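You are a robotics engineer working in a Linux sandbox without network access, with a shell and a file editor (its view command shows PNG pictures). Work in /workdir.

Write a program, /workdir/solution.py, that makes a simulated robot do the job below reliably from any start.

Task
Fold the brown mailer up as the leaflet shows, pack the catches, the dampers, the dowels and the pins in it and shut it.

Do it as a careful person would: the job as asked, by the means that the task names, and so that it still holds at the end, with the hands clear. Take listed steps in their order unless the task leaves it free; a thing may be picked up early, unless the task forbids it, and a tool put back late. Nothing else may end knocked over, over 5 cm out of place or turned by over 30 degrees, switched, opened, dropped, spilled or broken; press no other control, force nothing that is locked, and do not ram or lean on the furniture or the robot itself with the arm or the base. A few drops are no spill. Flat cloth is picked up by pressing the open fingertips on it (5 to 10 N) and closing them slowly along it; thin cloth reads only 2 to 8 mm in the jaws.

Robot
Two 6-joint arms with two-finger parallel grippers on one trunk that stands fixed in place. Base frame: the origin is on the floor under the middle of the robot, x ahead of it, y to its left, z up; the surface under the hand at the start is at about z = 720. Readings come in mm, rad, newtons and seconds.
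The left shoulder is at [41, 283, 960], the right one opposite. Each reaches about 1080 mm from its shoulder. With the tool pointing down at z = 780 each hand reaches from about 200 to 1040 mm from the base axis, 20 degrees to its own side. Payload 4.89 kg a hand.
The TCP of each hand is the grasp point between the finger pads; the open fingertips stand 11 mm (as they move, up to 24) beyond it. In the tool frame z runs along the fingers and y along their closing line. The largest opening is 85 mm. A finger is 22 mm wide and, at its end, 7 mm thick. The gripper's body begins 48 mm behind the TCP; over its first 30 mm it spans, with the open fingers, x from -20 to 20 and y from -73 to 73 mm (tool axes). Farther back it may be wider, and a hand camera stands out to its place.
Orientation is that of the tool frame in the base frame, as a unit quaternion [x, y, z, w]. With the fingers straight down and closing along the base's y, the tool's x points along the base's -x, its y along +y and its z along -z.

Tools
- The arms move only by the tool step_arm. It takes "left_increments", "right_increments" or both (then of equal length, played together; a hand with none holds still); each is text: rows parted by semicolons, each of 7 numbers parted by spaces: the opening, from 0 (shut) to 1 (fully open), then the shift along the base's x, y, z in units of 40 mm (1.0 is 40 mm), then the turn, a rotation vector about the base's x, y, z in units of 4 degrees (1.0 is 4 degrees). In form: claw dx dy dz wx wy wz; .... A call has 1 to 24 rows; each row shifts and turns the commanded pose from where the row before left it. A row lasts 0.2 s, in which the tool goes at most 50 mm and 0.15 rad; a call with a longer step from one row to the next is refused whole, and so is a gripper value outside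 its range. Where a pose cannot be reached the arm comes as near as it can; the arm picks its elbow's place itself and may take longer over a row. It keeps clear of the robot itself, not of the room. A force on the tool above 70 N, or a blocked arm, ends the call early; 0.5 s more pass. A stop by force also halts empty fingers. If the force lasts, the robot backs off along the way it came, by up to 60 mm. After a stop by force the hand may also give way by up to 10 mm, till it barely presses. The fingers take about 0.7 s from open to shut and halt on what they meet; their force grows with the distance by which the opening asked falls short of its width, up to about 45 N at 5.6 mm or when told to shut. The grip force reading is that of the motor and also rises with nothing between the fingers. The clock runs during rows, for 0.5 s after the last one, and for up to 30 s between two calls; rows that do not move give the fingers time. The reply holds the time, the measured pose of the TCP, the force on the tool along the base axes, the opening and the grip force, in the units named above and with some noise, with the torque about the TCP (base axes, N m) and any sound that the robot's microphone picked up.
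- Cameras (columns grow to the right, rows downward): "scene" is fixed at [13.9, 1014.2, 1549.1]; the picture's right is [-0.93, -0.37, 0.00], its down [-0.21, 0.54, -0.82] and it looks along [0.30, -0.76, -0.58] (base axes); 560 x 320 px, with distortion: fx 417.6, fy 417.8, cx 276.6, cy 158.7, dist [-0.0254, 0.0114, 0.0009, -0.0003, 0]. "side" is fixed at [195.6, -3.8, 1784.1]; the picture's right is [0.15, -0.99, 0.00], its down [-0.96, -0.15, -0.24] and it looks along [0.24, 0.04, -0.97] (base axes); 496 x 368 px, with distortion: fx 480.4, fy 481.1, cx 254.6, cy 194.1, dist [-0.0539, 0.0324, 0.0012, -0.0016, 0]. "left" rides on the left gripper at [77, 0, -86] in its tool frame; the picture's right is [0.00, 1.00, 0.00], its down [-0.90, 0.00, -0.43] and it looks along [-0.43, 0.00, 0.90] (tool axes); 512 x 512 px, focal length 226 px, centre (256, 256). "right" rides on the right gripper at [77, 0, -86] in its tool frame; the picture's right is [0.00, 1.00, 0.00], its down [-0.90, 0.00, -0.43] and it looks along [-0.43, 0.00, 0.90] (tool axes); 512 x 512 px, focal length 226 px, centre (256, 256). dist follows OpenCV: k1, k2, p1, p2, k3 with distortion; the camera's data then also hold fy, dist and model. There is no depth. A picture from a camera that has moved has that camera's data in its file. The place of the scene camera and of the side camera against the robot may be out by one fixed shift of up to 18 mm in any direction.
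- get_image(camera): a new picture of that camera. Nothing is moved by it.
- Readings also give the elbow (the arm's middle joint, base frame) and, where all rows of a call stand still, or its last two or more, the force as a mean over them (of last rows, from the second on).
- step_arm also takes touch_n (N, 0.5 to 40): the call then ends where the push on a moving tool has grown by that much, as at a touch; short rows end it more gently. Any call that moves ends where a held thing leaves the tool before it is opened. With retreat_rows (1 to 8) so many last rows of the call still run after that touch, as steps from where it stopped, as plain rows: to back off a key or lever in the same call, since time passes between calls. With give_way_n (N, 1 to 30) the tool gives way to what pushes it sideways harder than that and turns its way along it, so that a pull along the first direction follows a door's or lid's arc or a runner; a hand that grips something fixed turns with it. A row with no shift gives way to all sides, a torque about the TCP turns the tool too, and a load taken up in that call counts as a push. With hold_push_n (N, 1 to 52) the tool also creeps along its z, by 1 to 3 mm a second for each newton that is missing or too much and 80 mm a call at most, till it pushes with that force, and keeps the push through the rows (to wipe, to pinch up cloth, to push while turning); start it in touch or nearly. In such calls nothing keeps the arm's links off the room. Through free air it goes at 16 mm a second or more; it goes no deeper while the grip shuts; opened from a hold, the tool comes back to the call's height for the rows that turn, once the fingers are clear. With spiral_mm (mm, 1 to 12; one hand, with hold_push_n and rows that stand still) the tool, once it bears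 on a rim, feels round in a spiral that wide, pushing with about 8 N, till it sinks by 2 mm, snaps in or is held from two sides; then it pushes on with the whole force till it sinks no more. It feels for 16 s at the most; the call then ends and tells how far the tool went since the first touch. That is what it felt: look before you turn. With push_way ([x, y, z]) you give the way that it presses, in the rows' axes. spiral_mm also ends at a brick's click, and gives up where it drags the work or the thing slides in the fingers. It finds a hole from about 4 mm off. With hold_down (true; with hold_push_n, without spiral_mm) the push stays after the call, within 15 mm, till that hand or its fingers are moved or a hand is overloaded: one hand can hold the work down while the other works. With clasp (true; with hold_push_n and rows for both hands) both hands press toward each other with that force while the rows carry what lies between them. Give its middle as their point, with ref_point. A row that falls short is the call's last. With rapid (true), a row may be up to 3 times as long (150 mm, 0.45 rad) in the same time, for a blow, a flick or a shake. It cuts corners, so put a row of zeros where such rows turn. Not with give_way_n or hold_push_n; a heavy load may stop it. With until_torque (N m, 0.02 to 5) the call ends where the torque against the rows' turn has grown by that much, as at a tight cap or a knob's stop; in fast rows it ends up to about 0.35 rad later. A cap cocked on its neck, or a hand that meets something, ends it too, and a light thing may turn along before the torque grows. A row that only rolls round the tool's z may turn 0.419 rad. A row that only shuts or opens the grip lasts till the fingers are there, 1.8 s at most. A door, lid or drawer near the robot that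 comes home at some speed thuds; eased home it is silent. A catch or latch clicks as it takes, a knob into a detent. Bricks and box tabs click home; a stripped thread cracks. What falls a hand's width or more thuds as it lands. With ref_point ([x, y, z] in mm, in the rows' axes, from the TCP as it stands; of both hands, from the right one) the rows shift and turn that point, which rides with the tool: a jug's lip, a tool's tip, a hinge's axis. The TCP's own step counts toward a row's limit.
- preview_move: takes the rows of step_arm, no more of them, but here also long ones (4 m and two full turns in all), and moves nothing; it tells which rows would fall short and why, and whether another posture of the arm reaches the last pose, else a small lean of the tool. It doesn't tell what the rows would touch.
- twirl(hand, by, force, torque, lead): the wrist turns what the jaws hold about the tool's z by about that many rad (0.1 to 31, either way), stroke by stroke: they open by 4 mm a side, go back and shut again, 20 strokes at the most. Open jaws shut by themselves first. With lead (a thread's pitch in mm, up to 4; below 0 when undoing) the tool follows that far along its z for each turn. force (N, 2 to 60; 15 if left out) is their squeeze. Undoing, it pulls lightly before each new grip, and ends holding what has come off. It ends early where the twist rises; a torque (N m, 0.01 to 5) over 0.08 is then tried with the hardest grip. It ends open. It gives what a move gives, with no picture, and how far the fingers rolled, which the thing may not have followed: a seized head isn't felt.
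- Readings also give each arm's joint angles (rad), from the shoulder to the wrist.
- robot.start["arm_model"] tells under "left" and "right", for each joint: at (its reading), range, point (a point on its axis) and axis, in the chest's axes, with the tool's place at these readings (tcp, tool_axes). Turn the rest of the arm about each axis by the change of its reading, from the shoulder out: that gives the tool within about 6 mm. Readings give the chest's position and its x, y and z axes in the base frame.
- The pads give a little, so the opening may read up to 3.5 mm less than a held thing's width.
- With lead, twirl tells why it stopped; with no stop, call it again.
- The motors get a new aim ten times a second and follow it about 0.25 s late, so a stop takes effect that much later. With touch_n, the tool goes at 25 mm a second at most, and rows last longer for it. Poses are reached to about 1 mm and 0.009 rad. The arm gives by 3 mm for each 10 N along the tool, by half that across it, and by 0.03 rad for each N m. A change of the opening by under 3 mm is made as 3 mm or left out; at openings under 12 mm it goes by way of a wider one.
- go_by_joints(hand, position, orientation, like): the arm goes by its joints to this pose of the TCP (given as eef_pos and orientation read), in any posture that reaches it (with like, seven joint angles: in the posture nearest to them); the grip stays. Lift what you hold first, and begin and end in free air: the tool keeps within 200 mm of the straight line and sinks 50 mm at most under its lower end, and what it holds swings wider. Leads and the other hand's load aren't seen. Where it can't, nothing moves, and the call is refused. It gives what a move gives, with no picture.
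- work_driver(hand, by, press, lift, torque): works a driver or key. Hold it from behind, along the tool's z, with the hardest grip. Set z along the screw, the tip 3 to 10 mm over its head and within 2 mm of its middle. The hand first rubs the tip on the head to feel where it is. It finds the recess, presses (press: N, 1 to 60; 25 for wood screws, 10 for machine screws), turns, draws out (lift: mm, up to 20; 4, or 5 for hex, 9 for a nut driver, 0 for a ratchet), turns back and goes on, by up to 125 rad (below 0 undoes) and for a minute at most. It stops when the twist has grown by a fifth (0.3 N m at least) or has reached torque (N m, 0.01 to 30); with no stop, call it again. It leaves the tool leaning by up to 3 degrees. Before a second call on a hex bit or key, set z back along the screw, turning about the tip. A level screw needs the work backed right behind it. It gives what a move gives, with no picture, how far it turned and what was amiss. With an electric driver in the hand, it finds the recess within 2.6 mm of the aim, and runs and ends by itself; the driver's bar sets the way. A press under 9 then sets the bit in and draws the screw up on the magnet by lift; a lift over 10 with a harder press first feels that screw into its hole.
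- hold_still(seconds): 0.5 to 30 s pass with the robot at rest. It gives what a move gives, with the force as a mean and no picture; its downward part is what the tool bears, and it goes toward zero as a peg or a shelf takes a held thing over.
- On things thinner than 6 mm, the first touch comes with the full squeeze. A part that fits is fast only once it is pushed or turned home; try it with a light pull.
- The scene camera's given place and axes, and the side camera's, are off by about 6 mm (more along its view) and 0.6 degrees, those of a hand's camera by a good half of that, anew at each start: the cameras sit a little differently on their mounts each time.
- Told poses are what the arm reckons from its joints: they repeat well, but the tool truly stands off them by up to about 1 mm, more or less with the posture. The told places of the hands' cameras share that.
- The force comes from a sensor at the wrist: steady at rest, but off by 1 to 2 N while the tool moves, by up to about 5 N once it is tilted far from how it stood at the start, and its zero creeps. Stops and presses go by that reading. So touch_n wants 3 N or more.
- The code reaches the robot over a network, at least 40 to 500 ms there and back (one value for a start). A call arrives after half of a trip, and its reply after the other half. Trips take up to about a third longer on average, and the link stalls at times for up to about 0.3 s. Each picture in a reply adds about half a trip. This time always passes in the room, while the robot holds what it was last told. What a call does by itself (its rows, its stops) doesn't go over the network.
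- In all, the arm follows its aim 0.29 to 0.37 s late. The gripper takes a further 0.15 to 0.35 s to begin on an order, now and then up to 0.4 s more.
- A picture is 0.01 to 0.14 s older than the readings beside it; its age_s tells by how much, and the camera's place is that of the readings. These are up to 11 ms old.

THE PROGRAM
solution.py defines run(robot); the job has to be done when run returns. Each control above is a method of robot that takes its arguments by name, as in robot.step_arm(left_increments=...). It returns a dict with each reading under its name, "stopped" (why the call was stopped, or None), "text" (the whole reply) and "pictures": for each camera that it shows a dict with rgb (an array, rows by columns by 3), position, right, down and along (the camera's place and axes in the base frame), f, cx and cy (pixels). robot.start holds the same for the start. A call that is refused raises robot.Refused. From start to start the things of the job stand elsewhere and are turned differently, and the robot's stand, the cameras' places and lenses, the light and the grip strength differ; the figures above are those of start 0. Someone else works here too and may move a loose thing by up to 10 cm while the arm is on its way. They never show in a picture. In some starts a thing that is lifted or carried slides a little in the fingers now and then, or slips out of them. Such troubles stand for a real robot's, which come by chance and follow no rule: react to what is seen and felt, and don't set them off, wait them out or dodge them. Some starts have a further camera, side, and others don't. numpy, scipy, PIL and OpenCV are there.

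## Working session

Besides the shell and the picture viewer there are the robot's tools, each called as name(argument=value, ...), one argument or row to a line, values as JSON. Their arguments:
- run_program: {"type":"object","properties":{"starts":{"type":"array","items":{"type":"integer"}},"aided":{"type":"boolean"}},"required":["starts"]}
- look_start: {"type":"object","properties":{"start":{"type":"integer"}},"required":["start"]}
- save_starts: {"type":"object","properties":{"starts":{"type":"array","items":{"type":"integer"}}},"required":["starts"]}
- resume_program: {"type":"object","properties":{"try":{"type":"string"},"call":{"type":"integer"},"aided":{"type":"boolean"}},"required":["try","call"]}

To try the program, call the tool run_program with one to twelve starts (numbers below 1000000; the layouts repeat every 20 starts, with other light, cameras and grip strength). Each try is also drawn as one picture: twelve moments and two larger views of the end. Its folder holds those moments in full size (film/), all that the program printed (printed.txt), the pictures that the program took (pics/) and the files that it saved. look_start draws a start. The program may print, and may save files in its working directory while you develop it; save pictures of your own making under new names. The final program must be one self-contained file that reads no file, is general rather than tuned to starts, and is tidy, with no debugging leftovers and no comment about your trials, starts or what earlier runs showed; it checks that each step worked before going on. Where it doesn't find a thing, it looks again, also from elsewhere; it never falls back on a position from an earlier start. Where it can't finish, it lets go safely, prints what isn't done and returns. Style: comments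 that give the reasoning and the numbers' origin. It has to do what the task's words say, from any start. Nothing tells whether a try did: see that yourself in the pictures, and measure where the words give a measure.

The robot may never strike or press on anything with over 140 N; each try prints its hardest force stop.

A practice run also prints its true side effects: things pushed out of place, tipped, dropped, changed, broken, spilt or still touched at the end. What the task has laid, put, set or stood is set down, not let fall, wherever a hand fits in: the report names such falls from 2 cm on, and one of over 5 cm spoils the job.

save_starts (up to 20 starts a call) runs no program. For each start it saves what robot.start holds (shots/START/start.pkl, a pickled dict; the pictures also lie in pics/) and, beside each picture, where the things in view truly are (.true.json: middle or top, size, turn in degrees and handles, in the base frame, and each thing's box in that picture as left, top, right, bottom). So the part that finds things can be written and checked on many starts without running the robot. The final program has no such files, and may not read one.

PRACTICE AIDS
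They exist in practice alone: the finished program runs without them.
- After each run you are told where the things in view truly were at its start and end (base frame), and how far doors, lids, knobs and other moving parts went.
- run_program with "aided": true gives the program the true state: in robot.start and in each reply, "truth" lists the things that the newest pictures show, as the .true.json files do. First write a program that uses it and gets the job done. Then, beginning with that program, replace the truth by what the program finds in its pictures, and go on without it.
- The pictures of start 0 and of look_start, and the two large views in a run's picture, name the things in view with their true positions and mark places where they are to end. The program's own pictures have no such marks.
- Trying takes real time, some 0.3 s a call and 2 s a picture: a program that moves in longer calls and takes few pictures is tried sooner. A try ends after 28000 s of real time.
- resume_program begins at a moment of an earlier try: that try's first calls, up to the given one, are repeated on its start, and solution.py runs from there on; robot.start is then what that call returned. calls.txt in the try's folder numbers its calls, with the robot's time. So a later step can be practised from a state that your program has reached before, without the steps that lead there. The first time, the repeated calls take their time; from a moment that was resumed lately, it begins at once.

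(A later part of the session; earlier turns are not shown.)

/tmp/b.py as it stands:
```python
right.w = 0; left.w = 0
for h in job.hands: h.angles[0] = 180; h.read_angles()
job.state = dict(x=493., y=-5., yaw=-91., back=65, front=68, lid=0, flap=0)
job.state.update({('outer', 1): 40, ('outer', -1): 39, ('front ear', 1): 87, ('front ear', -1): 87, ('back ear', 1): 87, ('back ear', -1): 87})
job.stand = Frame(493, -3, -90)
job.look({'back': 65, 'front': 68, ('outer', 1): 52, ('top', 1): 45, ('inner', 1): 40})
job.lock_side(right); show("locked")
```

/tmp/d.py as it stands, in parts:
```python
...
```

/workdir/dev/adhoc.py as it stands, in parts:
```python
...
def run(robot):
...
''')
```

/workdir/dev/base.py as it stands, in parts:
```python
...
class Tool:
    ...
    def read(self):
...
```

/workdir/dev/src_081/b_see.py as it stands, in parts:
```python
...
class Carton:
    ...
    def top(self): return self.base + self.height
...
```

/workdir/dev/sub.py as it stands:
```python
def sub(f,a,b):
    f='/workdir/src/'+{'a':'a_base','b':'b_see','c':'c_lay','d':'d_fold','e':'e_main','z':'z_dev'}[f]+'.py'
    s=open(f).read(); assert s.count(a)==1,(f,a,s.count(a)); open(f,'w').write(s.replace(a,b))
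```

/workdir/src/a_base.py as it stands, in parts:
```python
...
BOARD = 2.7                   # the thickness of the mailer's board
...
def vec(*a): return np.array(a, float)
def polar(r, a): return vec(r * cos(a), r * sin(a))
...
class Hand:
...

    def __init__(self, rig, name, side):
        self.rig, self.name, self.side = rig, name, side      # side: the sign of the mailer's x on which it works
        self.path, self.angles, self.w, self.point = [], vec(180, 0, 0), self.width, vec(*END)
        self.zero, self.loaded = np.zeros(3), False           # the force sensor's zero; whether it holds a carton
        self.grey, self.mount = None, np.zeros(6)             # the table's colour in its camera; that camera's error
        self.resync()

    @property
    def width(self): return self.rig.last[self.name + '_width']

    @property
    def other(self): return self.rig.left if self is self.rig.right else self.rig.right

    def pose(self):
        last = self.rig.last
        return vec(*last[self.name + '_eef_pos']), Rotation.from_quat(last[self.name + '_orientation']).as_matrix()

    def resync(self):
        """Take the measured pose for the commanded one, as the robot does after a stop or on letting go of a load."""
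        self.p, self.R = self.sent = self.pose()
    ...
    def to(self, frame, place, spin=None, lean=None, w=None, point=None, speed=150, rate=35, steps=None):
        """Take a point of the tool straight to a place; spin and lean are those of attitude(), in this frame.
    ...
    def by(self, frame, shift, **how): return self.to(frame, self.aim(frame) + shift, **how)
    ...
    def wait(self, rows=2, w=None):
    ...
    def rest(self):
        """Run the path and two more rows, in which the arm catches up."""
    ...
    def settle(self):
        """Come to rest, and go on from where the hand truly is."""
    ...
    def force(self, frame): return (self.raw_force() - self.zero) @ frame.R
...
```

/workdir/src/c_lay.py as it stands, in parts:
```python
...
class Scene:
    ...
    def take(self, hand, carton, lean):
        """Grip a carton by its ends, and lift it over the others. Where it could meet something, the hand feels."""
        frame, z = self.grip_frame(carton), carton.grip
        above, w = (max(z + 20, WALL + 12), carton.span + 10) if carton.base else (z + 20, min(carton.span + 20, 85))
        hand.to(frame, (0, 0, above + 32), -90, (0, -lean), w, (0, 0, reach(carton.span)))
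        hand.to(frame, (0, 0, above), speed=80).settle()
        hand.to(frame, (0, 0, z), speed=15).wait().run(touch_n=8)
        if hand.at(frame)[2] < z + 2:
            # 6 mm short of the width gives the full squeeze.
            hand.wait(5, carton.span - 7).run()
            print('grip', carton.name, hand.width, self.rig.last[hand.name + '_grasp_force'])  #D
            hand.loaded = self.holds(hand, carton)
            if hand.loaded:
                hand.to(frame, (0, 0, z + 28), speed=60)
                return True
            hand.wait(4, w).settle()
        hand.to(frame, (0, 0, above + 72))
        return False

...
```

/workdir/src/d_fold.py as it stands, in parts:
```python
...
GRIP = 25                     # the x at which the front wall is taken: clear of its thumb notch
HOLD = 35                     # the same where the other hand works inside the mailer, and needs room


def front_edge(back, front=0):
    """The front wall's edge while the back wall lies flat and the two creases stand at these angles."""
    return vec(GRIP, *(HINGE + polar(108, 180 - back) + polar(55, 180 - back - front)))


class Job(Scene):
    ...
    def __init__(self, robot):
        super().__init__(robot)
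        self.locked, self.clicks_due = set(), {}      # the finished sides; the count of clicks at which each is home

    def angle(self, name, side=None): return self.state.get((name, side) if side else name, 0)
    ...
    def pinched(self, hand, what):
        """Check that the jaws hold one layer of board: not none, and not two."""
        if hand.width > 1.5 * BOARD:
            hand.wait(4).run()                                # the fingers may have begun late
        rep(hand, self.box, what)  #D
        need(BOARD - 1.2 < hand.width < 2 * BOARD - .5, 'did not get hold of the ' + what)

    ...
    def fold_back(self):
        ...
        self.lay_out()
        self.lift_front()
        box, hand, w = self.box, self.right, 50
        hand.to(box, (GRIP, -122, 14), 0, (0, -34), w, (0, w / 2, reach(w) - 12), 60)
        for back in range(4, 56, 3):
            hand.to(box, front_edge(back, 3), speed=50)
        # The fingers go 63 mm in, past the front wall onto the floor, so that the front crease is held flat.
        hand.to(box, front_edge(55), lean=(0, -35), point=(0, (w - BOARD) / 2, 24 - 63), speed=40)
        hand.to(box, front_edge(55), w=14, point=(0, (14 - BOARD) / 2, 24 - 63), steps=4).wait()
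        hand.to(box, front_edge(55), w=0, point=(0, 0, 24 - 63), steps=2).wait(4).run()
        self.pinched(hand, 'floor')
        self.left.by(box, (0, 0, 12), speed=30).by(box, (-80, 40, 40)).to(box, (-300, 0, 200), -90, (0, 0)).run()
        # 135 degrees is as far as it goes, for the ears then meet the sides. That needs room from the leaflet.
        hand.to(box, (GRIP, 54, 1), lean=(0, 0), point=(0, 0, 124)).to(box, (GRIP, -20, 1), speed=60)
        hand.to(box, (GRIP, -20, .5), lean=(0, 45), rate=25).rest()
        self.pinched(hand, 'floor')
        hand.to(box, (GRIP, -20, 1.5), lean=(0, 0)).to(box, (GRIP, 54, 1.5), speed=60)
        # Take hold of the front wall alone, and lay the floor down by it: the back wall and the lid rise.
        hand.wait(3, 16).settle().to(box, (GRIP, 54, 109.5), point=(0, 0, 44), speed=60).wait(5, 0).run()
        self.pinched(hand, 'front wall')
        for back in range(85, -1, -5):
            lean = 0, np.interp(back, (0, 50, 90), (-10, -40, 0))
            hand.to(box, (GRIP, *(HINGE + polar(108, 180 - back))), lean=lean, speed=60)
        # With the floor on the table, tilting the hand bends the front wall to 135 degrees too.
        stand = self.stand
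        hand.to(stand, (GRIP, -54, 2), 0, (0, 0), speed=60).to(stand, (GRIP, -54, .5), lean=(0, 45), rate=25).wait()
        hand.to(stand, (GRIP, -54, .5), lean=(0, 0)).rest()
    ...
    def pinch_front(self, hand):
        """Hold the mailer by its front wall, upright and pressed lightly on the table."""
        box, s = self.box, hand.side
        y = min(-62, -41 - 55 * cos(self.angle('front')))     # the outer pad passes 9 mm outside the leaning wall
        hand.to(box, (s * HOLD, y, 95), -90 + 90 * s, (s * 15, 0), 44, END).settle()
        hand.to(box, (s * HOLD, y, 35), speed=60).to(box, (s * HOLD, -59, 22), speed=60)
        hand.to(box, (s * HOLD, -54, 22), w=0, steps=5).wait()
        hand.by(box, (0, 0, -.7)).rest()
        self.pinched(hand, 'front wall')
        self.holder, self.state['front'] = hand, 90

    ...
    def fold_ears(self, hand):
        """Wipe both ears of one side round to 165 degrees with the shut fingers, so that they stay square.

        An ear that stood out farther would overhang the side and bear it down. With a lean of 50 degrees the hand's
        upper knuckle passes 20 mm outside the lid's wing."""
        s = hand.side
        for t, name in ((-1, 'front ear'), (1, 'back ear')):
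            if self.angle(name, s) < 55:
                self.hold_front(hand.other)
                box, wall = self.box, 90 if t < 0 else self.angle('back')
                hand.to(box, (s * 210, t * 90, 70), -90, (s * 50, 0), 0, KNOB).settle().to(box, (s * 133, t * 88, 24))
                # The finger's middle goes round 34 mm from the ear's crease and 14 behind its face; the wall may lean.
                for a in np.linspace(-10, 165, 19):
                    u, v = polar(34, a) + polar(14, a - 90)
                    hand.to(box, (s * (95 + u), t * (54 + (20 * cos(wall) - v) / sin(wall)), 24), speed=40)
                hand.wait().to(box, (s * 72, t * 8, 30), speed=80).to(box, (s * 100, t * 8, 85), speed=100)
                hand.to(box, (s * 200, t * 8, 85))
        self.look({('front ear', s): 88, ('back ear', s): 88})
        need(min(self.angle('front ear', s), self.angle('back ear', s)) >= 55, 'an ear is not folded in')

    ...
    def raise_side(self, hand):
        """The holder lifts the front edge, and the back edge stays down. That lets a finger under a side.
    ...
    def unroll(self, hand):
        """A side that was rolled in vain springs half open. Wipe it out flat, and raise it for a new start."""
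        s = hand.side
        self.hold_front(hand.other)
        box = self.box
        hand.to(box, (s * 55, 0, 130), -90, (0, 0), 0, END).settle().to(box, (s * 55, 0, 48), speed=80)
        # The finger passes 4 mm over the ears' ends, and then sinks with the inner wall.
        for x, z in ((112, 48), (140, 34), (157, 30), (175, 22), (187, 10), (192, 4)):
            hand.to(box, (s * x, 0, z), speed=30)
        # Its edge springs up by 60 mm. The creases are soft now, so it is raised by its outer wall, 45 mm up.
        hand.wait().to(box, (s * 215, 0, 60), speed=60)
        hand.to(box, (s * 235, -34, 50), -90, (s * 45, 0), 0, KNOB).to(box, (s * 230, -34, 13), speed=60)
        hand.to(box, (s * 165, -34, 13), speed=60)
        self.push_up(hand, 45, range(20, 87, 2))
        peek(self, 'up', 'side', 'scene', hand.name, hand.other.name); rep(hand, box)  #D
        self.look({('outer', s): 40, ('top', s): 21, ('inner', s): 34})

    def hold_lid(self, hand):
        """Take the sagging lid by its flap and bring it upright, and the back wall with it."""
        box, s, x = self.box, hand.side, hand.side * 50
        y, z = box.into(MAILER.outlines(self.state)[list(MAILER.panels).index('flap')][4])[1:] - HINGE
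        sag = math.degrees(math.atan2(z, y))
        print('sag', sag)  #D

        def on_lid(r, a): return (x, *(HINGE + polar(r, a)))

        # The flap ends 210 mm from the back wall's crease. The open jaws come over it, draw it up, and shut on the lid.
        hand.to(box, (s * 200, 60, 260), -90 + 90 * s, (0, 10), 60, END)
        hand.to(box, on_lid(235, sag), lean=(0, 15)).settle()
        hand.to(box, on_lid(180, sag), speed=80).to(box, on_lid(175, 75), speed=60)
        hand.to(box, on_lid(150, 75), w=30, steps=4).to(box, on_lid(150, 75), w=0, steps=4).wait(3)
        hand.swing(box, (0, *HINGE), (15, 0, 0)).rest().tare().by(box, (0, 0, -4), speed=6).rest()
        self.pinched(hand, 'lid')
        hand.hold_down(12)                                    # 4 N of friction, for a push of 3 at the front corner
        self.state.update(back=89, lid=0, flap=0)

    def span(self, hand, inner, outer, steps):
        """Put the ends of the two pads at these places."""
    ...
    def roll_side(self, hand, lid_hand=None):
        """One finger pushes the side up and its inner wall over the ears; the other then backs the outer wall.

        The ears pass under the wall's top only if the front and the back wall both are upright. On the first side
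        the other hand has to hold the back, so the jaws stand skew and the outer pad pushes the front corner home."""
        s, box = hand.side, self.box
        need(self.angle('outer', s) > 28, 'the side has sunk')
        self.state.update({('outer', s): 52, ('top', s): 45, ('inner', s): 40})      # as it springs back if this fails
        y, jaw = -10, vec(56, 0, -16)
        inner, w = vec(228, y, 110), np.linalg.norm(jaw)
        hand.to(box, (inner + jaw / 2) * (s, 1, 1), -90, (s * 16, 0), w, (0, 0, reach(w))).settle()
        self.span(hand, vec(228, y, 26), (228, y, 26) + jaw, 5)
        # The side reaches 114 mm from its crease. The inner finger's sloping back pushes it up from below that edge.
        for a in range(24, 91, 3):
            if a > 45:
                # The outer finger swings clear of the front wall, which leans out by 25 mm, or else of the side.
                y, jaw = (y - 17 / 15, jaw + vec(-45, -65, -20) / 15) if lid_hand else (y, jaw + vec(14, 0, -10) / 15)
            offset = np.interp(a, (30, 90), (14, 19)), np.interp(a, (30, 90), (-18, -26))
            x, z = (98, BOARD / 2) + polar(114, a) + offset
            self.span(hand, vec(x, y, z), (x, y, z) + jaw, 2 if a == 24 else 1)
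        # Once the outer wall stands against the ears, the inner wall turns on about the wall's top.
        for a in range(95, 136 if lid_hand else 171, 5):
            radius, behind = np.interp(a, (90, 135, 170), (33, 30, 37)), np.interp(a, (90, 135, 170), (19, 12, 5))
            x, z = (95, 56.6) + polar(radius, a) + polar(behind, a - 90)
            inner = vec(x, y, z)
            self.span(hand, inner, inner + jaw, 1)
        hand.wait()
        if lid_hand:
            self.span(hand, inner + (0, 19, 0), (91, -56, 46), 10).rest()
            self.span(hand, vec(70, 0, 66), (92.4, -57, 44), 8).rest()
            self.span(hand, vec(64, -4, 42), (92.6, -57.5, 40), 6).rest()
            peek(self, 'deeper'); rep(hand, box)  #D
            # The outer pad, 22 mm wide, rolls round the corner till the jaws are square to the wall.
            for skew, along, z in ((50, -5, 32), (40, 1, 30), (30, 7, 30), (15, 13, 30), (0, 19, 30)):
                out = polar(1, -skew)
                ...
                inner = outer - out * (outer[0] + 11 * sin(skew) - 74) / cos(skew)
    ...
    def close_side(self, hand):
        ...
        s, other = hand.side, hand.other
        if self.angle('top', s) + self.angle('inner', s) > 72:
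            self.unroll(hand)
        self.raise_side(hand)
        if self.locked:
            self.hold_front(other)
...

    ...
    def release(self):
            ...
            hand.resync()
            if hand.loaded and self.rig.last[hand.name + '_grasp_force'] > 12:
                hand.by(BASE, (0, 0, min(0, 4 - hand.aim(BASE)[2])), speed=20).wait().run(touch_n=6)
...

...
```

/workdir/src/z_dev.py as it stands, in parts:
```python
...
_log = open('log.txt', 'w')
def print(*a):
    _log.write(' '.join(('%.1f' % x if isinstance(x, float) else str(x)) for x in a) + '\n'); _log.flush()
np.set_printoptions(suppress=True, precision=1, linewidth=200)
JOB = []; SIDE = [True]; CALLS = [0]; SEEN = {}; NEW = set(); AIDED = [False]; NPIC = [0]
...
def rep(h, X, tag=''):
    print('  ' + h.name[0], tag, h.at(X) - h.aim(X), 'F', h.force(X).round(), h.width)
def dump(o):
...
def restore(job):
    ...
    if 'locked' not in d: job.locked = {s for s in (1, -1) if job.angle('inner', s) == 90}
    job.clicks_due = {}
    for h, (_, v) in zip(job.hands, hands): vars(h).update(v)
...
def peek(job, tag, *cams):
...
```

```bash
cd /workdir; cat $(ls -d runs/* | tail -1)/log.txt | cut -c1-200
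```

```text
#4 look [499.4  -3.6 -92.5] ag 0.94 [-0.4 -1.9  0. ] Ba62 Fr68 Ro49 Lo40 Rfe87 Lfe88 Rbe86 Lbe88 Rt51 Ri47 | LBE86 LIW7 LOW38 LWT4 RBE86 RIW68 ROW50 RWT40
  l front wall [-0.2 -0.3  1.8] F [ 0. -1.  5.] 2.9
pinch 2.9 14.9 [-1.5 -0.4  5.3] 522.9 []
wait 2.9 14.4 [-1.4 -0.4  5.3] 524.7 []
one 2.9 14.7 [-1.4 -0.4  5.3] 525.8 []
12 11.9 0.0 [-0.6 -0.6  0. ] 528.3 []
shut 2.9 8.8 [-0.4 -0.9  0.3] 535.2 []
wait 2.9 8.5 [-0.5 -0.8  0.4] 537.2 []
#16 look [500.3  -2.6 -93. ] ag 0.95 [-0.3 -1.9  0.1]  
  l front wall [ 0.2 -0.4  2.9] F [ 1. -2.  5.] 2.9
pinch 2.9 17.9 [-1.8 -0.6  5.4] 557.5 []
wait 2.9 18.4 [-1.1 -0.8  5.3] 559.4 []
one 2.9 18.0 [-1.2 -0.8  5.3] 560.4 []
12 11.9 0.3 [-0.5 -0.7 -0. ] 562.9 []
shut 2.9 23.4 [-0.2 -0.7  0.4] 565.7 []
wait 2.9 22.3 [-0.2 -0.8  0.5] 567.8 []
#28 look [501.5  -1.2 -93.5] ag 0.94 [-0.8 -1.8  0.2]  
  l front wall [-0.1  0.2  0.7] F [ 0. -1.  3.] 2.9
pinch 2.9 21.7 [-1.4 -0.3  3.2] 587.1 []
wait 2.9 21.5 [-1.4 -0.3  3.2] 588.9 []
one 2.9 21.9 [-1.4 -0.2  3.2] 590.0 []
12 11.9 0.0 [-0.8 -0.4  1.2] 592.0 []
shut 2.9 8.8 [-0.4 -0.6  0.9] 598.9 []
wait 2.9 9.3 [-0.3 -0.7  0.9] 601.0 []
#40 look [504.   -0.1 -93.9] ag 0.95 [-0.6 -1.6 -0.2]  
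```

```bash
cd /workdir; head -6 /tmp/b.py > /tmp/d.py; cat >> /tmp/d.py <<'E'
def g(h=left):
    t = rig.last['t'] - T[0]; T[0] = rig.last['t']
    return '%.1f/%.0f(%.0fs)' % (h.width, rig.last[h.name + '_grasp_force'], t)
T = [0]
job.pinch_front(left); print(g())
for w, n, move in ((12, 1, 0), (12, 6, 0), (20, 1, 0), (30, 1, 0), (20, 6, 1), (7, 1, 0)):
    out = []
    for k in range(6):
        left.wait(2, w).run(); g()
        if move:
            for j in range(n): left.by(job.box, (0, 0, .2 * (-1) ** j), w=0)
            left.run()
        else: left.wait(n, 0).run()
        a = g(); left.wait(1).run(); out.append(a + '>' + g().split('(')[0])
    print(w, n, move, ' '.join(out))
print(rig.last['text'][-500:])
E
python3 dev/adhoc.py /tmp/d.py
```

```text
(no output)
```

resume_program(
  try="084_start150",
  call=178,
  aided=true,
)

```text
start 150: the program ran to its end; ended at 714 s after 114 calls; force stops 0; side effects: wr box is still touched; wr box front is still touched; picture: runs/112_start150/film.png
truly, at the start (base frame, mm): brown mailer middle [555.0, 110.0, 721.0], turned -120.0 degrees; catches middle [816.0, 227.0, 729.0], turned 131.0 degrees; brown mailer inside top [558.0, 108.0, 723.0], turned -120.0 degrees; dampers middle [476.0, 379.0, 729.0], turned 97.0 degrees; dowels middle [687.0, -183.0, 729.0], turned 16.0 degrees; pins middle [575.0, -169.0, 729.0], turned 33.0 degrees; brown mailer left inner wall middle [649.0, 272.0, 721.0], turned to 0.0 degrees (shut 90.0, open 0.0); brown mailer left wall top middle [633.0, 246.0, 721.0], turned to 0.0 degrees (shut 90.0, open 0.0); brown mailer left front ear middle [545.0, 253.0, 721.0], turned to -0.0 degrees (shut 90.0, open 0.0); brown mailer left outer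 wall middle [618.0, 219.0, 721.0], turned to -0.0 degrees (shut 90.0, open 0.0); brown mailer left back ear middle [683.0, 172.0, 721.0], turned to 0.0 degrees (shut 90.0, open 0.0); brown mailer right back ear middle [564.0, -33.0, 721.0], turned to 0.0 degrees (shut 90.0, open 0.0); brown mailer right inner wall middle [461.0, -52.0, 721.0], turned to 0.0 degrees (shut 90.0, open 0.0); brown mailer right lid wing middle [641.0, -64.0, 721.0], turned to 0.0 degrees (shut 90.0, open 0.0); brown mailer right wall top middle [476.0, -26.0, 721.0], turned to 0.0 degrees (shut 90.0, open 0.0); brown mailer front wall middle [484.0, 151.0, 721.0], turned to 0.0 degrees (shut 90.0, open 0.0)
truly, at the end (base frame, mm): brown mailer middle [500.0, 8.0, 729.0], turned -92.0 degrees; catches middle [816.0, 227.0, 729.0], turned 131.0 degrees; brown mailer inside top [504.0, 8.0, 730.0], turned -92.0 degrees; dampers middle [477.0, 412.0, 729.0], turned 90.0 degrees; dowels middle [716.0, -229.0, 729.0], turned 90.0 degrees; pins middle [596.0, -329.0, 729.0], turned 90.0 degrees; brown mailer front wall middle [446.0, 11.0, 765.0], turned to 81.1 degrees (shut 90.0, open 0.0); brown mailer left front ear middle [474.0, 105.0, 764.0], turned to 87.8 degrees (shut 90.0, open 0.0); brown mailer left outer wall middle [507.0, 129.0, 746.0], turned to 36.2 degrees (shut 90.0, open 0.0); brown mailer left back ear middle [557.0, 103.0, 757.0], turned to 85.5 degrees (shut 90.0, open 0.0); brown mailer right front ear middle [466.0, -87.0, 764.0], turned to 86.3 degrees (shut 90.0, open 0.0); brown mailer left wall top middle [511.0, 153.0, 764.0], turned to 4.2 degrees (shut 90.0, open 0.0); brown mailer back wall middle [572.0, 5.0, 742.0], turned to 56.7 degrees (shut 90.0,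 open 0.0); brown mailer left inner wall middle [515.0, 174.0, 785.0], turned to 6.5 degrees (shut 90.0, open 0.0); brown mailer right inner wall middle [504.0, -101.0, 788.0], turned to 67.3 degrees (shut 90.0, open 0.0); brown mailer right outer wall middle [498.0, -108.0, 750.0], turned to 49.9 degrees (shut 90.0, open 0.0)
truly, parts that move: brown mailer left inner wall turns from 90 (shut) to 0 (open) degrees: 0 at the start, 0 to 6.7 on the way, 6.5 at the end; brown mailer left wall top turns from 90 (shut) to 0 (open) degrees: 0 at the start, 0 to 4.4 on the way, 4.2 at the end; brown mailer left front ear turns from 90 (shut) to 0 (open) degrees: -0 at the start, -0 to 88 on the way, 87.8 at the end; brown mailer left outer wall turns from 90 (shut) to 0 (open) degrees: -0 at the start, -0 to 38.5 on the way, 36.2 at the end; brown mailer left back ear turns from 90 (shut) to 0 (open) degrees: 0 at the start, 0 to 86.1 on the way, 85.5 at the end; brown mailer right back ear turns from 90 (shut) to 0 (open) degrees: 0 at the start, 0 to 85.9 on the way, 85.9 at the end; brown mailer right inner wall turns from 90 (shut) to 0 (open) degrees: 0 at the start, 0 to 68.1 on the way, 67.3 at the end; brown mailer right lid wing turns from 90 (shut) to 0 (open) degrees: 0 at the start, 0 to 0.1 on the way, 0.1 at the end
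```

```bash
cd /workdir; cat $(ls -d runs/* | tail -1)/log.txt | cut -c1-220
```

```text
#4 look [499.3  -3.6 -92.5] ag 0.94 [-0.4 -1.9  0. ] Ba62 Fr68 Ro49 Lo40 Rfe87 Lfe88 Rbe86 Lbe88 Rt51 Ri47 | LBE86 LIW7 LOW38 LWT4 RBE86 RIW68 ROW50 RWT40
  l front wall [0.2 0.4 0.7] F [ 0. -0.  3.] 3.5
3.5/3(523s)
12 1 0 2.9/9(6s)>2.9/9 2.9/9(6s)>2.9/9 2.9/18(6s)>2.9/18 2.9/30(2s)>2.9/30 2.9/8(6s)>2.9/9 2.9/29(1s)>2.9/30
12 6 0 2.9/30(3s)>2.9/30 2.9/30(2s)>2.9/30 2.9/30(2s)>2.9/30 2.9/30(3s)>2.9/29 2.9/30(2s)>2.9/30 2.9/9(7s)>2.9/10
20 1 0 2.9/30(2s)>2.9/30 2.9/30(2s)>2.9/30 2.9/30(1s)>2.9/30 2.9/30(2s)>2.9/30 2.9/30(2s)>2.9/30 2.9/30(2s)>2.9/30
30 1 0 2.9/29(2s)>2.9/30 2.9/30(2s)>2.9/29 2.9/30(2s)>2.9/30 2.9/29(2s)>2.9/30 2.9/30(2s)>2.9/30 2.9/29(2s)>2.9/30
20 6 1 2.9/30(2s)>2.9/31 2.9/30(3s)>2.9/30 2.9/30(3s)>2.9/30 2.9/30(3s)>2.9/30 2.9/30(2s)>2.9/29 2.9/30(3s)>2.9/30
7 1 0 2.9/30(2s)>2.9/30 2.9/30(2s)>2.9/29 2.9/30(2s)>2.9/30 2.9/30(2s)>2.9/30 2.9/30(1s)>2.9/30 2.9/30(1s)>2.9/30
_eef_pos: [566.5, -218.8, 930.9]
right_orientation: [0.008, 0.966, 0.259, 0.003]
right_ft_force: [-0.4, 0.9, 1.3]
right_mean force: [-0.39, 0.83, 1.6]
right_ft_torque: [-0.15, -0.04, -0.03]
right_width: 0.0
right_grasp_force: 27.4
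right_joint angles: [-0.108, 0.182, 0.0, 2.023, 2.154, 1.049, -0.105]
right_elbow: [137.0, -421.1, 1377.9]
left joints allow a turn about the tool's z of: [1.745, -4.189]
chest position: [-0.0, 0.2, 959.9]
chest axes: [[1.0, 0.0, 0.0], [0.0, 1.0, 0.0], [0.0, 0.0, 1.0]]
```

```bash
cd /workdir; grep -h "^grip" runs/06[1-4]*/log.txt runs/07*/log.txt | awk '{print int($NF)}' | sort -n | uniq -c | tr -s ' \n' ' '; cat > /tmp/e.py <<'E'
exec(open('/workdir/dev/sub.py').read())
sub('d','''        """Check that the jaws hold one layer of board: not none, and not two."""
        if hand.width > 1.5 * BOARD:
            hand.wait(4).run()                                # the fingers may have begun late
        rep(hand, self.box, what)  #D
''','''        """Check that the jaws hold one layer of board, not none and not two. A slack grip is taken anew."""
        for _ in range(3):
            print('    grip', hand.squeeze, end='')  #D
            if hand.squeeze < FIRM:
                hand.wait(2, RUN_UP).wait(4, 0).run()
        rep(hand, self.box, what)  #D
''')
sub('d','''HOLD = 35 ''','''RUN_UP = 20                   # shut in one go from this far, the jaws reach their full squeeze; by small steps they don't
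FIRM = 16                     # the least grip reading that will do: the full squeeze reads 20 to 35
HOLD = 35 ''')
sub('a','''    @property
    def other(self)''','''    @property
    def squeeze(self): return self.rig.last[self.name + '_grasp_force']

    @property
    def other(self)''')
sub('d',"self.rig.last[hand.name + '_grasp_force'] > 12","hand.squeeze > 12")
sub('c',"self.rig.last[hand.name + '_grasp_force'])  #D","hand.squeeze)  #D")
sub('d','''        hand.to(box, front_edge(55), w=14, point=(0, (14 - BOARD) / 2, 24 - 63), steps=4).wait()
        hand.to(box, front_edge(55), w=0, point=(0, 0, 24 - 63), steps=2).wait(4).run()
''','''        hand.to(box, front_edge(55), w=RUN_UP, point=(0, (RUN_UP - BOARD) / 2, 24 - 63), steps=4).wait()
        hand.to(box, front_edge(55), w=0, point=(0, 0, 24 - 63), speed=30).wait(4).run()
''')
sub('d',"hand.wait(3, 16).settle()","hand.wait(3, RUN_UP).settle()")
sub('d',"hand.to(box, (s * HOLD, -54, 22), w=0, steps=5).wait()","hand.to(box, (s * HOLD, -54, 22), w=RUN_UP, steps=3).wait(4, 0)")
sub('d',"hand.to(box, on_lid(150, 75), w=30, steps=4).to(box, on_lid(150, 75), w=0, steps=4).wait(3)","hand.to(box, on_lid(150, 75), w=30, steps=4).to(box, on_lid(150, 75), w=RUN_UP, steps=2).wait(5, 0)")
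sub('d','range(20, 87, 2)','range(25, 91, 5)')
sub('z','''def print(*a):
    _log.write(' '.join(('%.1f' % x if isinstance(x, float) else str(x)) for x in a) + '\\n')''','''def print(*a, end='\\n'):
    _log.write(' '.join(('%.1f' % x if isinstance(x, float) else str(x)) for x in a) + end)''')
sub('d','''            print('    grip', hand.squeeze, end='')  #D
            if hand.squeeze < FIRM:
''','''            if hand.squeeze < FIRM:
                print('SLACK', what, hand.squeeze, hand.width)  #D
''')
sub('z',"h.force(X).round(), h.width)","h.force(X).round(), h.width, 'g%.0f' % h.squeeze)")
E
python3 /tmp/e.py;  python3 dev/adhoc.py /tmp/b.py
```

```text
 7 0 1 12 3 13 2 14 3 15 3 16 9 17 10 18 9 19 6 20 16 21 25 22 20 23 17 24 13 25 16 26 4 27 9 28 4 29 9 30 5 31 5 32 2 36 1 40 1 41 
```

resume_program(
  try="084_start150",
  call=178,
  aided=true,
)

```text
start 150: the program ran to its end; ended at 629 s after 47 calls; force stops 0; side effects: wr box right front ear is still touched; wr box lid is still touched; wr box flap is still touched; wr box right inner is still touched; picture: runs/113_start150/film.png
truly, at the start (base frame, mm): brown mailer middle [555.0, 110.0, 721.0], turned -120.0 degrees; catches middle [816.0, 227.0, 729.0], turned 131.0 degrees; brown mailer inside top [558.0, 108.0, 723.0], turned -120.0 degrees; dampers middle [476.0, 379.0, 729.0], turned 97.0 degrees; dowels middle [687.0, -183.0, 729.0], turned 16.0 degrees; pins middle [575.0, -169.0, 729.0], turned 33.0 degrees; brown mailer left inner wall middle [649.0, 272.0, 721.0], turned to 0.0 degrees (shut 90.0, open 0.0); brown mailer left wall top middle [633.0, 246.0, 721.0], turned to 0.0 degrees (shut 90.0, open 0.0); brown mailer left front ear middle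 [545.0, 253.0, 721.0], turned to -0.0 degrees (shut 90.0, open 0.0); brown mailer left outer wall middle [618.0, 219.0, 721.0], turned to -0.0 degrees (shut 90.0, open 0.0); brown mailer left back ear middle [683.0, 172.0, 721.0], turned to 0.0 degrees (shut 90.0, open 0.0); brown mailer right back ear middle [564.0, -33.0, 721.0], turned to 0.0 degrees (shut 90.0, open 0.0); brown mailer right inner wall middle [461.0, -52.0, 721.0], turned to 0.0 degrees (shut 90.0, open 0.0); brown mailer right lid wing middle [641.0, -64.0, 721.0], turned to 0.0 degrees (shut 90.0, open 0.0); brown mailer right wall top middle [476.0, -26.0, 721.0], turned to 0.0 degrees (shut 90.0, open 0.0); brown mailer front wall middle [484.0, 151.0, 721.0], turned to 0.0 degrees (shut 90.0, open 0.0)
truly, at the end (base frame, mm): brown mailer middle [501.0, -5.0, 721.0], turned -93.0 degrees; catches middle [816.0, 227.0, 729.0], turned 131.0 degrees; brown mailer inside top [505.0, -5.0, 723.0], turned -93.0 degrees; dowels middle [716.0, -229.0, 729.0], turned 90.0 degrees; pins middle [596.0, -329.0, 729.0], turned 90.0 degrees; brown mailer right front ear middle [454.0, -97.0, 755.0], turned to 90.6 degrees (shut 90.0, open 0.0); brown mailer right outer wall middle [495.0, -127.0, 735.0], turned to 28.2 degrees (shut 90.0, open 0.0); brown mailer tuck flap middle [556.0, -8.0, 905.0], turned to -0.4 degrees (shut 90.0, open 0.0); brown mailer right wall top middle [494.0, -154.0, 750.0], turned to 21.4 degrees (shut 90.0, open 0.0); brown mailer right back ear middle [528.0, -103.0, 749.0], turned to 85.9 degrees (shut 90.0, open 0.0); brown mailer right inner wall middle [494.0, -158.0, 780.0], turned to 36.2 degrees (shut 90.0, open 0.0); brown mailer lid middle [557.0, -8.0, 829.0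], turned to 3.1 degrees (shut 90.0, open 0.0); brown mailer left lid wing middle [562.0, 99.0, 830.0], turned to 0.1 degrees (shut 90.0, open 0.0); brown mailer front wall middle [437.0, -2.0, 746.0], turned to 66.5 degrees (shut 90.0, open 0.0); brown mailer right lid wing middle [552.0, -115.0, 830.0], turned to 0.1 degrees (shut 90.0, open 0.0); brown mailer back wall middle [556.0, -8.0, 749.0], turned to 87.7 degrees (shut 90.0, open 0.0)
truly, parts that move: brown mailer left inner wall turns from 90 (shut) to 0 (open) degrees: 0 at the start, 0 to 6.7 on the way, 6.6 at the end; brown mailer left wall top turns from 90 (shut) to 0 (open) degrees: 0 at the start, 0 to 4.4 on the way, 4.3 at the end; brown mailer left front ear turns from 90 (shut) to 0 (open) degrees: -0 at the start, -0 to 88 on the way, 87.9 at the end; brown mailer left outer wall turns from 90 (shut) to 0 (open) degrees: -0 at the start, -0 to 38.5 on the way, 37.8 at the end; brown mailer left back ear turns from 90 (shut) to 0 (open) degrees: 0 at the start, 0 to 86.1 on the way, 85.9 at the end; brown mailer right back ear turns from 90 (shut) to 0 (open) degrees: 0 at the start, 0 to 85.9 on the way, 85.9 at the end; brown mailer right inner wall turns from 90 (shut) to 0 (open) degrees: 0 at the start, 0 to 68.1 on the way, 36.2 at the end; brown mailer right lid wing turns from 90 (shut) to 0 (open) degrees: 0 at the start, 0 to 0.1 on the way, 0.1 at the end
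```

```bash
cd /workdir; cat $(ls -d runs/* | tail -1)/log.txt | cut -c1-220
```

```text
#4 look [499.4  -3.6 -92.5] ag 0.94 [-0.4 -1.9  0. ] Ba62 Fr68 Ro49 Lo40 Rfe87 Lfe88 Rbe86 Lbe88 Rt51 Ri47 | LBE86 LIW7 LOW38 LWT4 RBE86 RIW68 ROW50 RWT40
  l front wall [0.8 0.2 1.5] F [ 1. -0.  3.] 2.9 g30
#15 up  [-0.2  0.5  0.2] BW60 FW90 LFE88 RFE86 RIW36 RWT22
  r  [-0.1 -0.1  0.6] F [-1. -1.  2.] 0.0 g26
#17 look [497.4  -3.7 -92.1] ag 0.99 [ 0.5 -2.5  0.3] Ro39 Rt26 Ri35 
#22 look [500.5  -2.7 -92.9] ag 0.98 [-0.3 -1.7  0.2] Fr67 | ROW39
  r front wall [0.  0.4 1.7] F [-1. -1.  6.] 2.9 g30
sag 60.0
  l lid [-0.5  1.   4. ] F [-0. -1.  9.] 2.9 g30
#34 look [499.8  -4.  -92.7] ag 0.99 [-0.9 -1.3  0.3] Ba89 | BW88
#42 deeper  [ 0.9  1.2 -0.3] FW86 RIW40 RWT24
  r  [-0.1 -0.1  0.1] F [ 1. -1.  0.] 61.2 g1
  r clamp [ 0.5  0.3 -0.8] F [ 3. -1.  0.] 2.9 g30
#47 clamp  [0.7 1.3 0.2] FW66 RFE91 RIW36 ROW28 RWT21
Traceback (most recent call last):
  File "solution.py", line 1879, in run
    job.lock_side(right); show("locked")
    ~~~~~~~~~~~~~^^^^^^^
  File "solution.py", line 1476, in lock_side
    self.close_side(hand)
    ~~~~~~~~~~~~~~~^^^^^^
  File "solution.py", line 1462, in close_side
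    self.roll_side(hand, other)
    ~~~~~~~~~~~~~~^^^^^^^^^^^^^
  File "solution.py", line 1439, in roll_side
    need(7 < hand.width < 12.5, 'the inner wall has not come down')      # outer wall, ear, inner wall: 9 mm
    ~~~~^^^^^^^^^^^^^^^^^^^^^^^^^^^^^^^^^^^^^^^^^^^^^^^^^^^^^^^^^^^
  File "solution.py", line 34, in need
    raise Snag(complaint)
<run_path>.Snag: the inner wall has not come down
```

```bash
cd /workdir; cat > /tmp/e.py <<'E'
exec(open('/workdir/dev/sub.py').read())
sub('d','''RUN_UP = 20                   # shut in one go from this far, the jaws reach their full squeeze; by small steps they don't
FIRM = 16                     # the least grip reading that will do: the full squeeze reads 20 to 35
''','')
sub('d','''

def front_edge(''','''RUN_UP = 20                   # the jaws reach their full squeeze on thin board if they shut in one go from this far
FIRM = 10                     # the least squeeze that keeps the board from turning between the pads


def front_edge(''')
sub('d','''        self.locked, self.clicks_due = set(), {}      # the finished sides; the count of clicks at which each is home
''','''        self.rolled, self.locked = set(), set()               # the sides that have been begun, and those finished
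        self.clicks_due = {}                                  # the count of clicks at which each side is home
''')
sub('d','''        if self.angle('top', s) + self.angle('inner', s) > 72:
            self.unroll(hand)
        self.raise_side(hand)
''','''        (self.unroll if s in self.rolled else self.raise_side)(hand)
''')
sub('d','''        self.state.update({('outer', s): 52, ('top', s): 45, ('inner', s): 40})      # as it springs back if this fails
''','''        curl = 55 if s in self.rolled else 0                  # what an unrolled side keeps of its upper two creases
        self.rolled.add(s)
        self.state.update({('outer', s): 50, ('top', s): 42, ('inner', s): 60})      # as it springs back if this fails

        def behind_inner(outer, inner):
            """Where the inner finger ends when its back bears on the inner wall, with the walls at these slopes."""
            radius, behind = (np.interp(inner, (90, 135, 170), row) for row in ((33, 30, 37), (19, 12, 5)))
            return (95, BOARD / 2) + polar(55.3, outer) + polar(radius, inner) + polar(behind, inner - 90)

''')
sub('d','''            x, z = (98, BOARD / 2) + polar(114, a) + offset
            self.span(hand, vec(x, y, z), (x, y, z) + jaw, 2 if a == 24 else 1)
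''','''            x, z = behind_inner(a, a + curl) if curl else (98, BOARD / 2) + polar(114, a) + offset
            inner = vec(x, y, z)
            self.span(hand, inner, inner + jaw, 2 if a == 24 else 1)
''')
sub('d','''        for a in range(95, 136 if lid_hand else 171, 5):
            radius, behind = np.interp(a, (90, 135, 170), (33, 30, 37)), np.interp(a, (90, 135, 170), (19, 12, 5))
            x, z = (95, 56.6) + polar(radius, a) + polar(behind, a - 90)
''','''        for a in range(95 + curl, 136 if lid_hand else 171, 5):
            x, z = behind_inner(90, a)
''')
sub('d','''        peek(self, 'up', 'side', 'scene', hand.name, hand.other.name); rep(hand, box)  #D
''','')
sub('d','''        hand.wait()
        if lid_hand:
''','''        hand.wait()
        if curl: peek(self, 'over', 'side', 'scene', hand.name); rep(hand, box)  #D
        if lid_hand:
''')
sub('z',"job.clicks_due = {}","job.clicks_due = {}; job.rolled = set(job.locked)")
E
python3 /tmp/e.py; sed -i 's/^job.lock_side(right).*/job.rolled.add(1); job.lock_side(right); show("locked")/' /tmp/b.py; python3 dev/adhoc.py /tmp/b.py
```

```text
(no output)
```

resume_program(
  try="084_start150",
  call=178,
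  aided=true,
)

```text
start 150: the program ran to its end; ended at 628 s after 46 calls; force stops 0; side effects: wr box right front ear is still touched; wr box lid is still touched; wr box flap is still touched; wr box right inner is still touched; picture: runs/114_start150/film.png
truly, at the start (base frame, mm): brown mailer middle [555.0, 110.0, 721.0], turned -120.0 degrees; catches middle [816.0, 227.0, 729.0], turned 131.0 degrees; brown mailer inside top [558.0, 108.0, 723.0], turned -120.0 degrees; dampers middle [476.0, 379.0, 729.0], turned 97.0 degrees; dowels middle [687.0, -183.0, 729.0], turned 16.0 degrees; pins middle [575.0, -169.0, 729.0], turned 33.0 degrees; brown mailer left inner wall middle [649.0, 272.0, 721.0], turned to 0.0 degrees (shut 90.0, open 0.0); brown mailer left wall top middle [633.0, 246.0, 721.0], turned to 0.0 degrees (shut 90.0, open 0.0); brown mailer left front ear middle [545.0, 253.0, 721.0], turned to -0.0 degrees (shut 90.0, open 0.0); brown mailer left outer wall middle [618.0, 219.0, 721.0], turned to -0.0 degrees (shut 90.0, open 0.0); brown mailer left back ear middle [683.0, 172.0, 721.0], turned to 0.0 degrees (shut 90.0, open 0.0); brown mailer right back ear middle [564.0, -33.0, 721.0], turned to 0.0 degrees (shut 90.0, open 0.0); brown mailer right inner wall middle [461.0, -52.0, 721.0], turned to 0.0 degrees (shut 90.0, open 0.0); brown mailer right lid wing middle [641.0, -64.0, 721.0], turned to 0.0 degrees (shut 90.0, open 0.0); brown mailer right wall top middle [476.0, -26.0, 721.0], turned to 0.0 degrees (shut 90.0, open 0.0); brown mailer front wall middle [484.0, 151.0, 721.0], turned to 0.0 degrees (shut 90.0, open 0.0)
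truly, at the end (base frame, mm): brown mailer middle [502.0, -3.0, 722.0], turned -93.0 degrees; catches middle [816.0, 227.0, 729.0], turned 131.0 degrees; brown mailer inside top [506.0, -3.0, 723.0], turned -93.0 degrees; dowels middle [716.0, -229.0, 729.0], turned 90.0 degrees; pins middle [596.0, -329.0, 729.0], turned 90.0 degrees; brown mailer right front ear middle [455.0, -96.0, 755.0], turned to 90.2 degrees (shut 90.0, open 0.0); brown mailer right outer wall middle [496.0, -126.0, 734.0], turned to 27.6 degrees (shut 90.0, open 0.0); brown mailer tuck flap middle [556.0, -6.0, 905.0], turned to -0.5 degrees (shut 90.0, open 0.0); brown mailer right wall top middle [495.0, -152.0, 750.0], turned to 22.6 degrees (shut 90.0, open 0.0); brown mailer right back ear middle [529.0, -101.0, 748.0], turned to 85.9 degrees (shut 90.0, open 0.0); brown mailer right inner wall middle [495.0, -156.0, 779.0], turned to 35.8 degrees (shut 90.0, open 0.0); brown mailer lid middle [557.0, -6.0, 829.0], turned to 2.5 degrees (shut 90.0, open 0.0); brown mailer left lid wing middle [562.0, 101.0, 830.0], turned to 0.1 degrees (shut 90.0, open 0.0); brown mailer front wall middle [438.0, 0.0, 747.0], turned to 66.8 degrees (shut 90.0, open 0.0); brown mailer right lid wing middle [552.0, -113.0, 830.0], turned to 0.1 degrees (shut 90.0, open 0.0); brown mailer back wall middle [557.0, -6.0, 749.0], turned to 88.3 degrees (shut 90.0, open 0.0)
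truly, parts that move: brown mailer left inner wall turns from 90 (shut) to 0 (open) degrees: 0 at the start, 0 to 6.7 on the way, 6.7 at the end; brown mailer left wall top turns from 90 (shut) to 0 (open) degrees: 0 at the start, 0 to 4.4 on the way, 4.3 at the end; brown mailer left front ear turns from 90 (shut) to 0 (open) degrees: -0 at the start, -0 to 88 on the way, 87.9 at the end; brown mailer left outer wall turns from 90 (shut) to 0 (open) degrees: -0 at the start, -0 to 38.5 on the way, 38 at the end; brown mailer left back ear turns from 90 (shut) to 0 (open) degrees: 0 at the start, 0 to 86.1 on the way, 85.9 at the end; brown mailer right back ear turns from 90 (shut) to 0 (open) degrees: 0 at the start, 0 to 85.9 on the way, 85.9 at the end; brown mailer right inner wall turns from 90 (shut) to 0 (open) degrees: 0 at the start, 0 to 68.1 on the way, 35.8 at the end; brown mailer right lid wing turns from 90 (shut) to 0 (open) degrees: 0 at the start, 0 to 0.1 on the way, 0.1 at the end
```

```bash
cd /workdir; cat $(ls -d runs/* | tail -1)/log.txt | cut -c1-220
```

```text
#4 look [499.4  -3.6 -92.5] ag 0.94 [-0.4 -1.9  0. ] Ba62 Fr68 Ro49 Lo40 Rfe87 Lfe88 Rbe86 Lbe88 Rt51 Ri47 | LBE86 LIW7 LOW38 LWT4 RBE86 RIW68 ROW50 RWT40
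  l front wall [-0.1  0.7  1.7] F [ 0. -0.  3.] 2.9 g30
#13 look [498.   -3.7 -91.9] ag 0.99 [ 0.7 -2.1  0.5] Ro39 Rt25 Ri35 | BW60 FW90 LFE88 RFE86
#18 look [501.7  -2.5 -92.9] ag 0.98 [-0.5 -1.6  0.2] Fr67 | RIW35 ROW39 RWT22
  r front wall [-0.4  0.5  2.4] F [-0. -1.  6.] 2.9 g30
sag 60.2
  l lid [-0.1  0.8  4.5] F [-1. -0.  9.] 2.9 g30
#30 look [501.1  -2.7 -92.7] ag 0.98 [-0.3 -0.9  0.3] Ba89 | BW88
#36 over  [ 0.2  0.9 -0.3] FW67 RIW38 RWT24
  r  [ 0.4 -0.4 -0.5] F [-0. -0.  2.] 75.7 g0
#41 deeper  [ 0.3  1.1 -0. ] FW86
  r  [ 0.4 -0.6 -0. ] F [ 1. -2.  1.] 60.0 g1
  r clamp [ 0.  -0.1 -0.6] F [ 1. -0.  0.] 2.9 g29
#46 clamp  [ 0.3  1.1 -0. ] FW67 RFE90 RIW36 ROW28 RWT23
Traceback (most recent call last):
  File "solution.py", line 1886, in run
    job.rolled.add(1); job.lock_side(right); show("locked")
                       ~~~~~~~~~~~~~^^^^^^^
  File "solution.py", line 1483, in lock_side
    self.close_side(hand)
    ~~~~~~~~~~~~~~~^^^^^^
  File "solution.py", line 1469, in close_side
    self.roll_side(hand, other)
    ~~~~~~~~~~~~~~^^^^^^^^^^^^^
  File "solution.py", line 1448, in roll_side
    need(7 < hand.width < 12.5, 'the inner wall has not come down')      # outer wall, ear, inner wall: 9 mm
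    ~~~~^^^^^^^^^^^^^^^^^^^^^^^^^^^^^^^^^^^^^^^^^^^^^^^^^^^^^^^^^^^
  File "solution.py", line 34, in need
    raise Snag(complaint)
<run_path>.Snag: the inner wall has not come down
```

```bash
cd /workdir; cat > /tmp/e.py <<'E'
exec(open('/workdir/dev/sub.py').read())
sub('d','''        curl = 55 if s in self.rolled else 0                  # what an unrolled side keeps of its upper two creases
''','''        curled = s in self.rolled
''')
sub('d','''
        def behind_inner(outer, inner):
            """Where the inner finger ends when its back bears on the inner wall, with the walls at these slopes."""
            radius, behind = (np.interp(inner, (90, 135, 170), row) for row in ((33, 30, 37), (19, 12, 5)))
            return (95, BOARD / 2) + polar(55.3, outer) + polar(radius, inner) + polar(behind, inner - 90)

''','')
sub('d','''            x, z = behind_inner(a, a + curl) if curl else (98, BOARD / 2) + polar(114, a) + offset
''','''            # The upper creases of a side that has been rolled before are soft, so that is pushed at the wall's top.
            x, z = (98, BOARD / 2) + (polar(62, a + 8) + (12, 0) if curled else polar(114, a) + offset)
''')
sub('d','''        for a in range(95 + curl, 136 if lid_hand else 171, 5):
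            x, z = behind_inner(90, a)
''','''        for a in range(170 if curled else 95, 136 if lid_hand else 171, 5):
            radius, behind = np.interp(a, (90, 135, 170), (33, 30, 37)), np.interp(a, (90, 135, 170), (19, 12, 5))
            x, z = (95, 56.6) + polar(radius, a) + polar(behind, a - 90)
''')
sub('d',"if curl: peek(self, 'over'","if curled: peek(self, 'over'")
sub('d','''            self.span(hand, vec(70, 0, 66), (92.4, -57, 44), 8).rest()
''','''            if curled: peek(self, 'corner', 'side', 'scene', hand.name); rep(hand, box)  #D
            self.span(hand, vec(70, 0, 66), (92.4, -57, 44), 8).rest()
            if curled: peek(self, 'corner', 'side', 'scene', hand.name); rep(hand, box)  #D
''')
E
python3 /tmp/e.py; python3 dev/adhoc.py /tmp/b.py
```

```text
(no output)
```

resume_program(
  try="084_start150",
  call=178,
  aided=true,
)

```text
start 150: the program ran to its end; ended at 621 s after 48 calls; force stops 1, the hardest at 72 N; side effects: wr box front is still touched; wr box right front ear is still touched; wr box lid is still touched; wr box flap is still touched; wr box right side is still touched; wr box right inner is still touched; picture: runs/115_start150/film.png
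truly, at the start (base frame, mm): brown mailer middle [555.0, 110.0, 721.0], turned -120.0 degrees; catches middle [816.0, 227.0, 729.0], turned 131.0 degrees; brown mailer inside top [558.0, 108.0, 723.0], turned -120.0 degrees; dampers middle [476.0, 379.0, 729.0], turned 97.0 degrees; dowels middle [687.0, -183.0, 729.0], turned 16.0 degrees; pins middle [575.0, -169.0, 729.0], turned 33.0 degrees; brown mailer left inner wall middle [649.0, 272.0, 721.0], turned to 0.0 degrees (shut 90.0, open 0.0); brown mailer left wall top middle [633.0, 246.0, 721.0], turned to 0.0 degrees (shut 90.0, open 0.0); brown mailer left front ear middle [545.0, 253.0, 721.0], turned to -0.0 degrees (shut 90.0, open 0.0); brown mailer left outer wall middle [618.0, 219.0, 721.0], turned to -0.0 degrees (shut 90.0, open 0.0); brown mailer left back ear middle [683.0, 172.0, 721.0], turned to 0.0 degrees (shut 90.0, open 0.0); brown mailer right back ear middle [564.0, -33.0, 721.0], turned to 0.0 degrees (shut 90.0, open 0.0); brown mailer right inner wall middle [461.0, -52.0, 721.0], turned to 0.0 degrees (shut 90.0, open 0.0); brown mailer right lid wing middle [641.0, -64.0, 721.0], turned to 0.0 degrees (shut 90.0, open 0.0); brown mailer right wall top middle [476.0, -26.0, 721.0], turned to 0.0 degrees (shut 90.0, open 0.0); brown mailer front wall middle [484.0, 151.0, 721.0], turned to 0.0 degrees (shut 90.0, open 0.0)
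truly, at the end (base frame, mm): brown mailer middle [506.0, -10.0, 722.0], turned -82.0 degrees; catches middle [816.0, 227.0, 729.0], turned 131.0 degrees; brown mailer inside top [510.0, -9.0, 723.0], turned -82.0 degrees; dowels middle [716.0, -229.0, 729.0], turned 90.0 degrees; pins middle [596.0, -329.0, 729.0], turned 90.0 degrees; brown mailer right front ear middle [487.0, -109.0, 750.0], turned to 87.5 degrees (shut 90.0, open 0.0); brown mailer tuck flap middle [566.0, -1.0, 905.0], turned to 0.7 degrees (shut 90.0, open 0.0); brown mailer right inner wall middle [518.0, -90.0, 771.0], turned to 95.7 degrees (shut 90.0, open 0.0); brown mailer right wall top middle [522.0, -115.0, 779.0], turned to 29.8 degrees (shut 90.0, open 0.0); brown mailer right outer wall middle [521.0, -112.0, 749.0], turned to 79.8 degrees (shut 90.0, open 0.0); brown mailer front wall middle [450.0, -18.0, 749.0], turned to 83.3 degrees (shut 90.0, open 0.0); brown mailer lid middle [565.0, -1.0, 829.0], turned to 4.2 degrees (shut 90.0, open 0.0); brown mailer left lid wing middle [549.0, 105.0, 830.0], turned to 0.1 degrees (shut 90.0, open 0.0); brown mailer right back ear middle [553.0, -99.0, 750.0], turned to 87.8 degrees (shut 90.0, open 0.0); brown mailer right lid wing middle [581.0, -107.0, 830.0], turned to 0.1 degrees (shut 90.0, open 0.0); brown mailer back wall middle [562.0, -1.0, 749.0], turned to 84.9 degrees (shut 90.0, open 0.0)
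truly, parts that move: brown mailer left inner wall turns from 90 (shut) to 0 (open) degrees: 0 at the start, 0 to 6.7 on the way, 6.6 at the end; brown mailer left wall top turns from 90 (shut) to 0 (open) degrees: 0 at the start, 0 to 4.4 on the way, 4.3 at the end; brown mailer left front ear turns from 90 (shut) to 0 (open) degrees: -0 at the start, -0 to 88 on the way, 87.9 at the end; brown mailer left outer wall turns from 90 (shut) to 0 (open) degrees: -0 at the start, -0 to 38.5 on the way, 37.9 at the end; brown mailer left back ear turns from 90 (shut) to 0 (open) degrees: 0 at the start, 0 to 86.1 on the way, 85.9 at the end; brown mailer right back ear turns from 90 (shut) to 0 (open) degrees: 0 at the start, 0 to 88.2 on the way, 87.8 at the end; brown mailer right inner wall turns from 90 (shut) to 0 (open) degrees: 0 at the start, 0 to 95.7 on the way, 95.7 at the end; brown mailer right lid wing turns from 90 (shut) to 0 (open) degrees: 0 at the start, 0 to 0.1 on the way, 0.1 at the end
```

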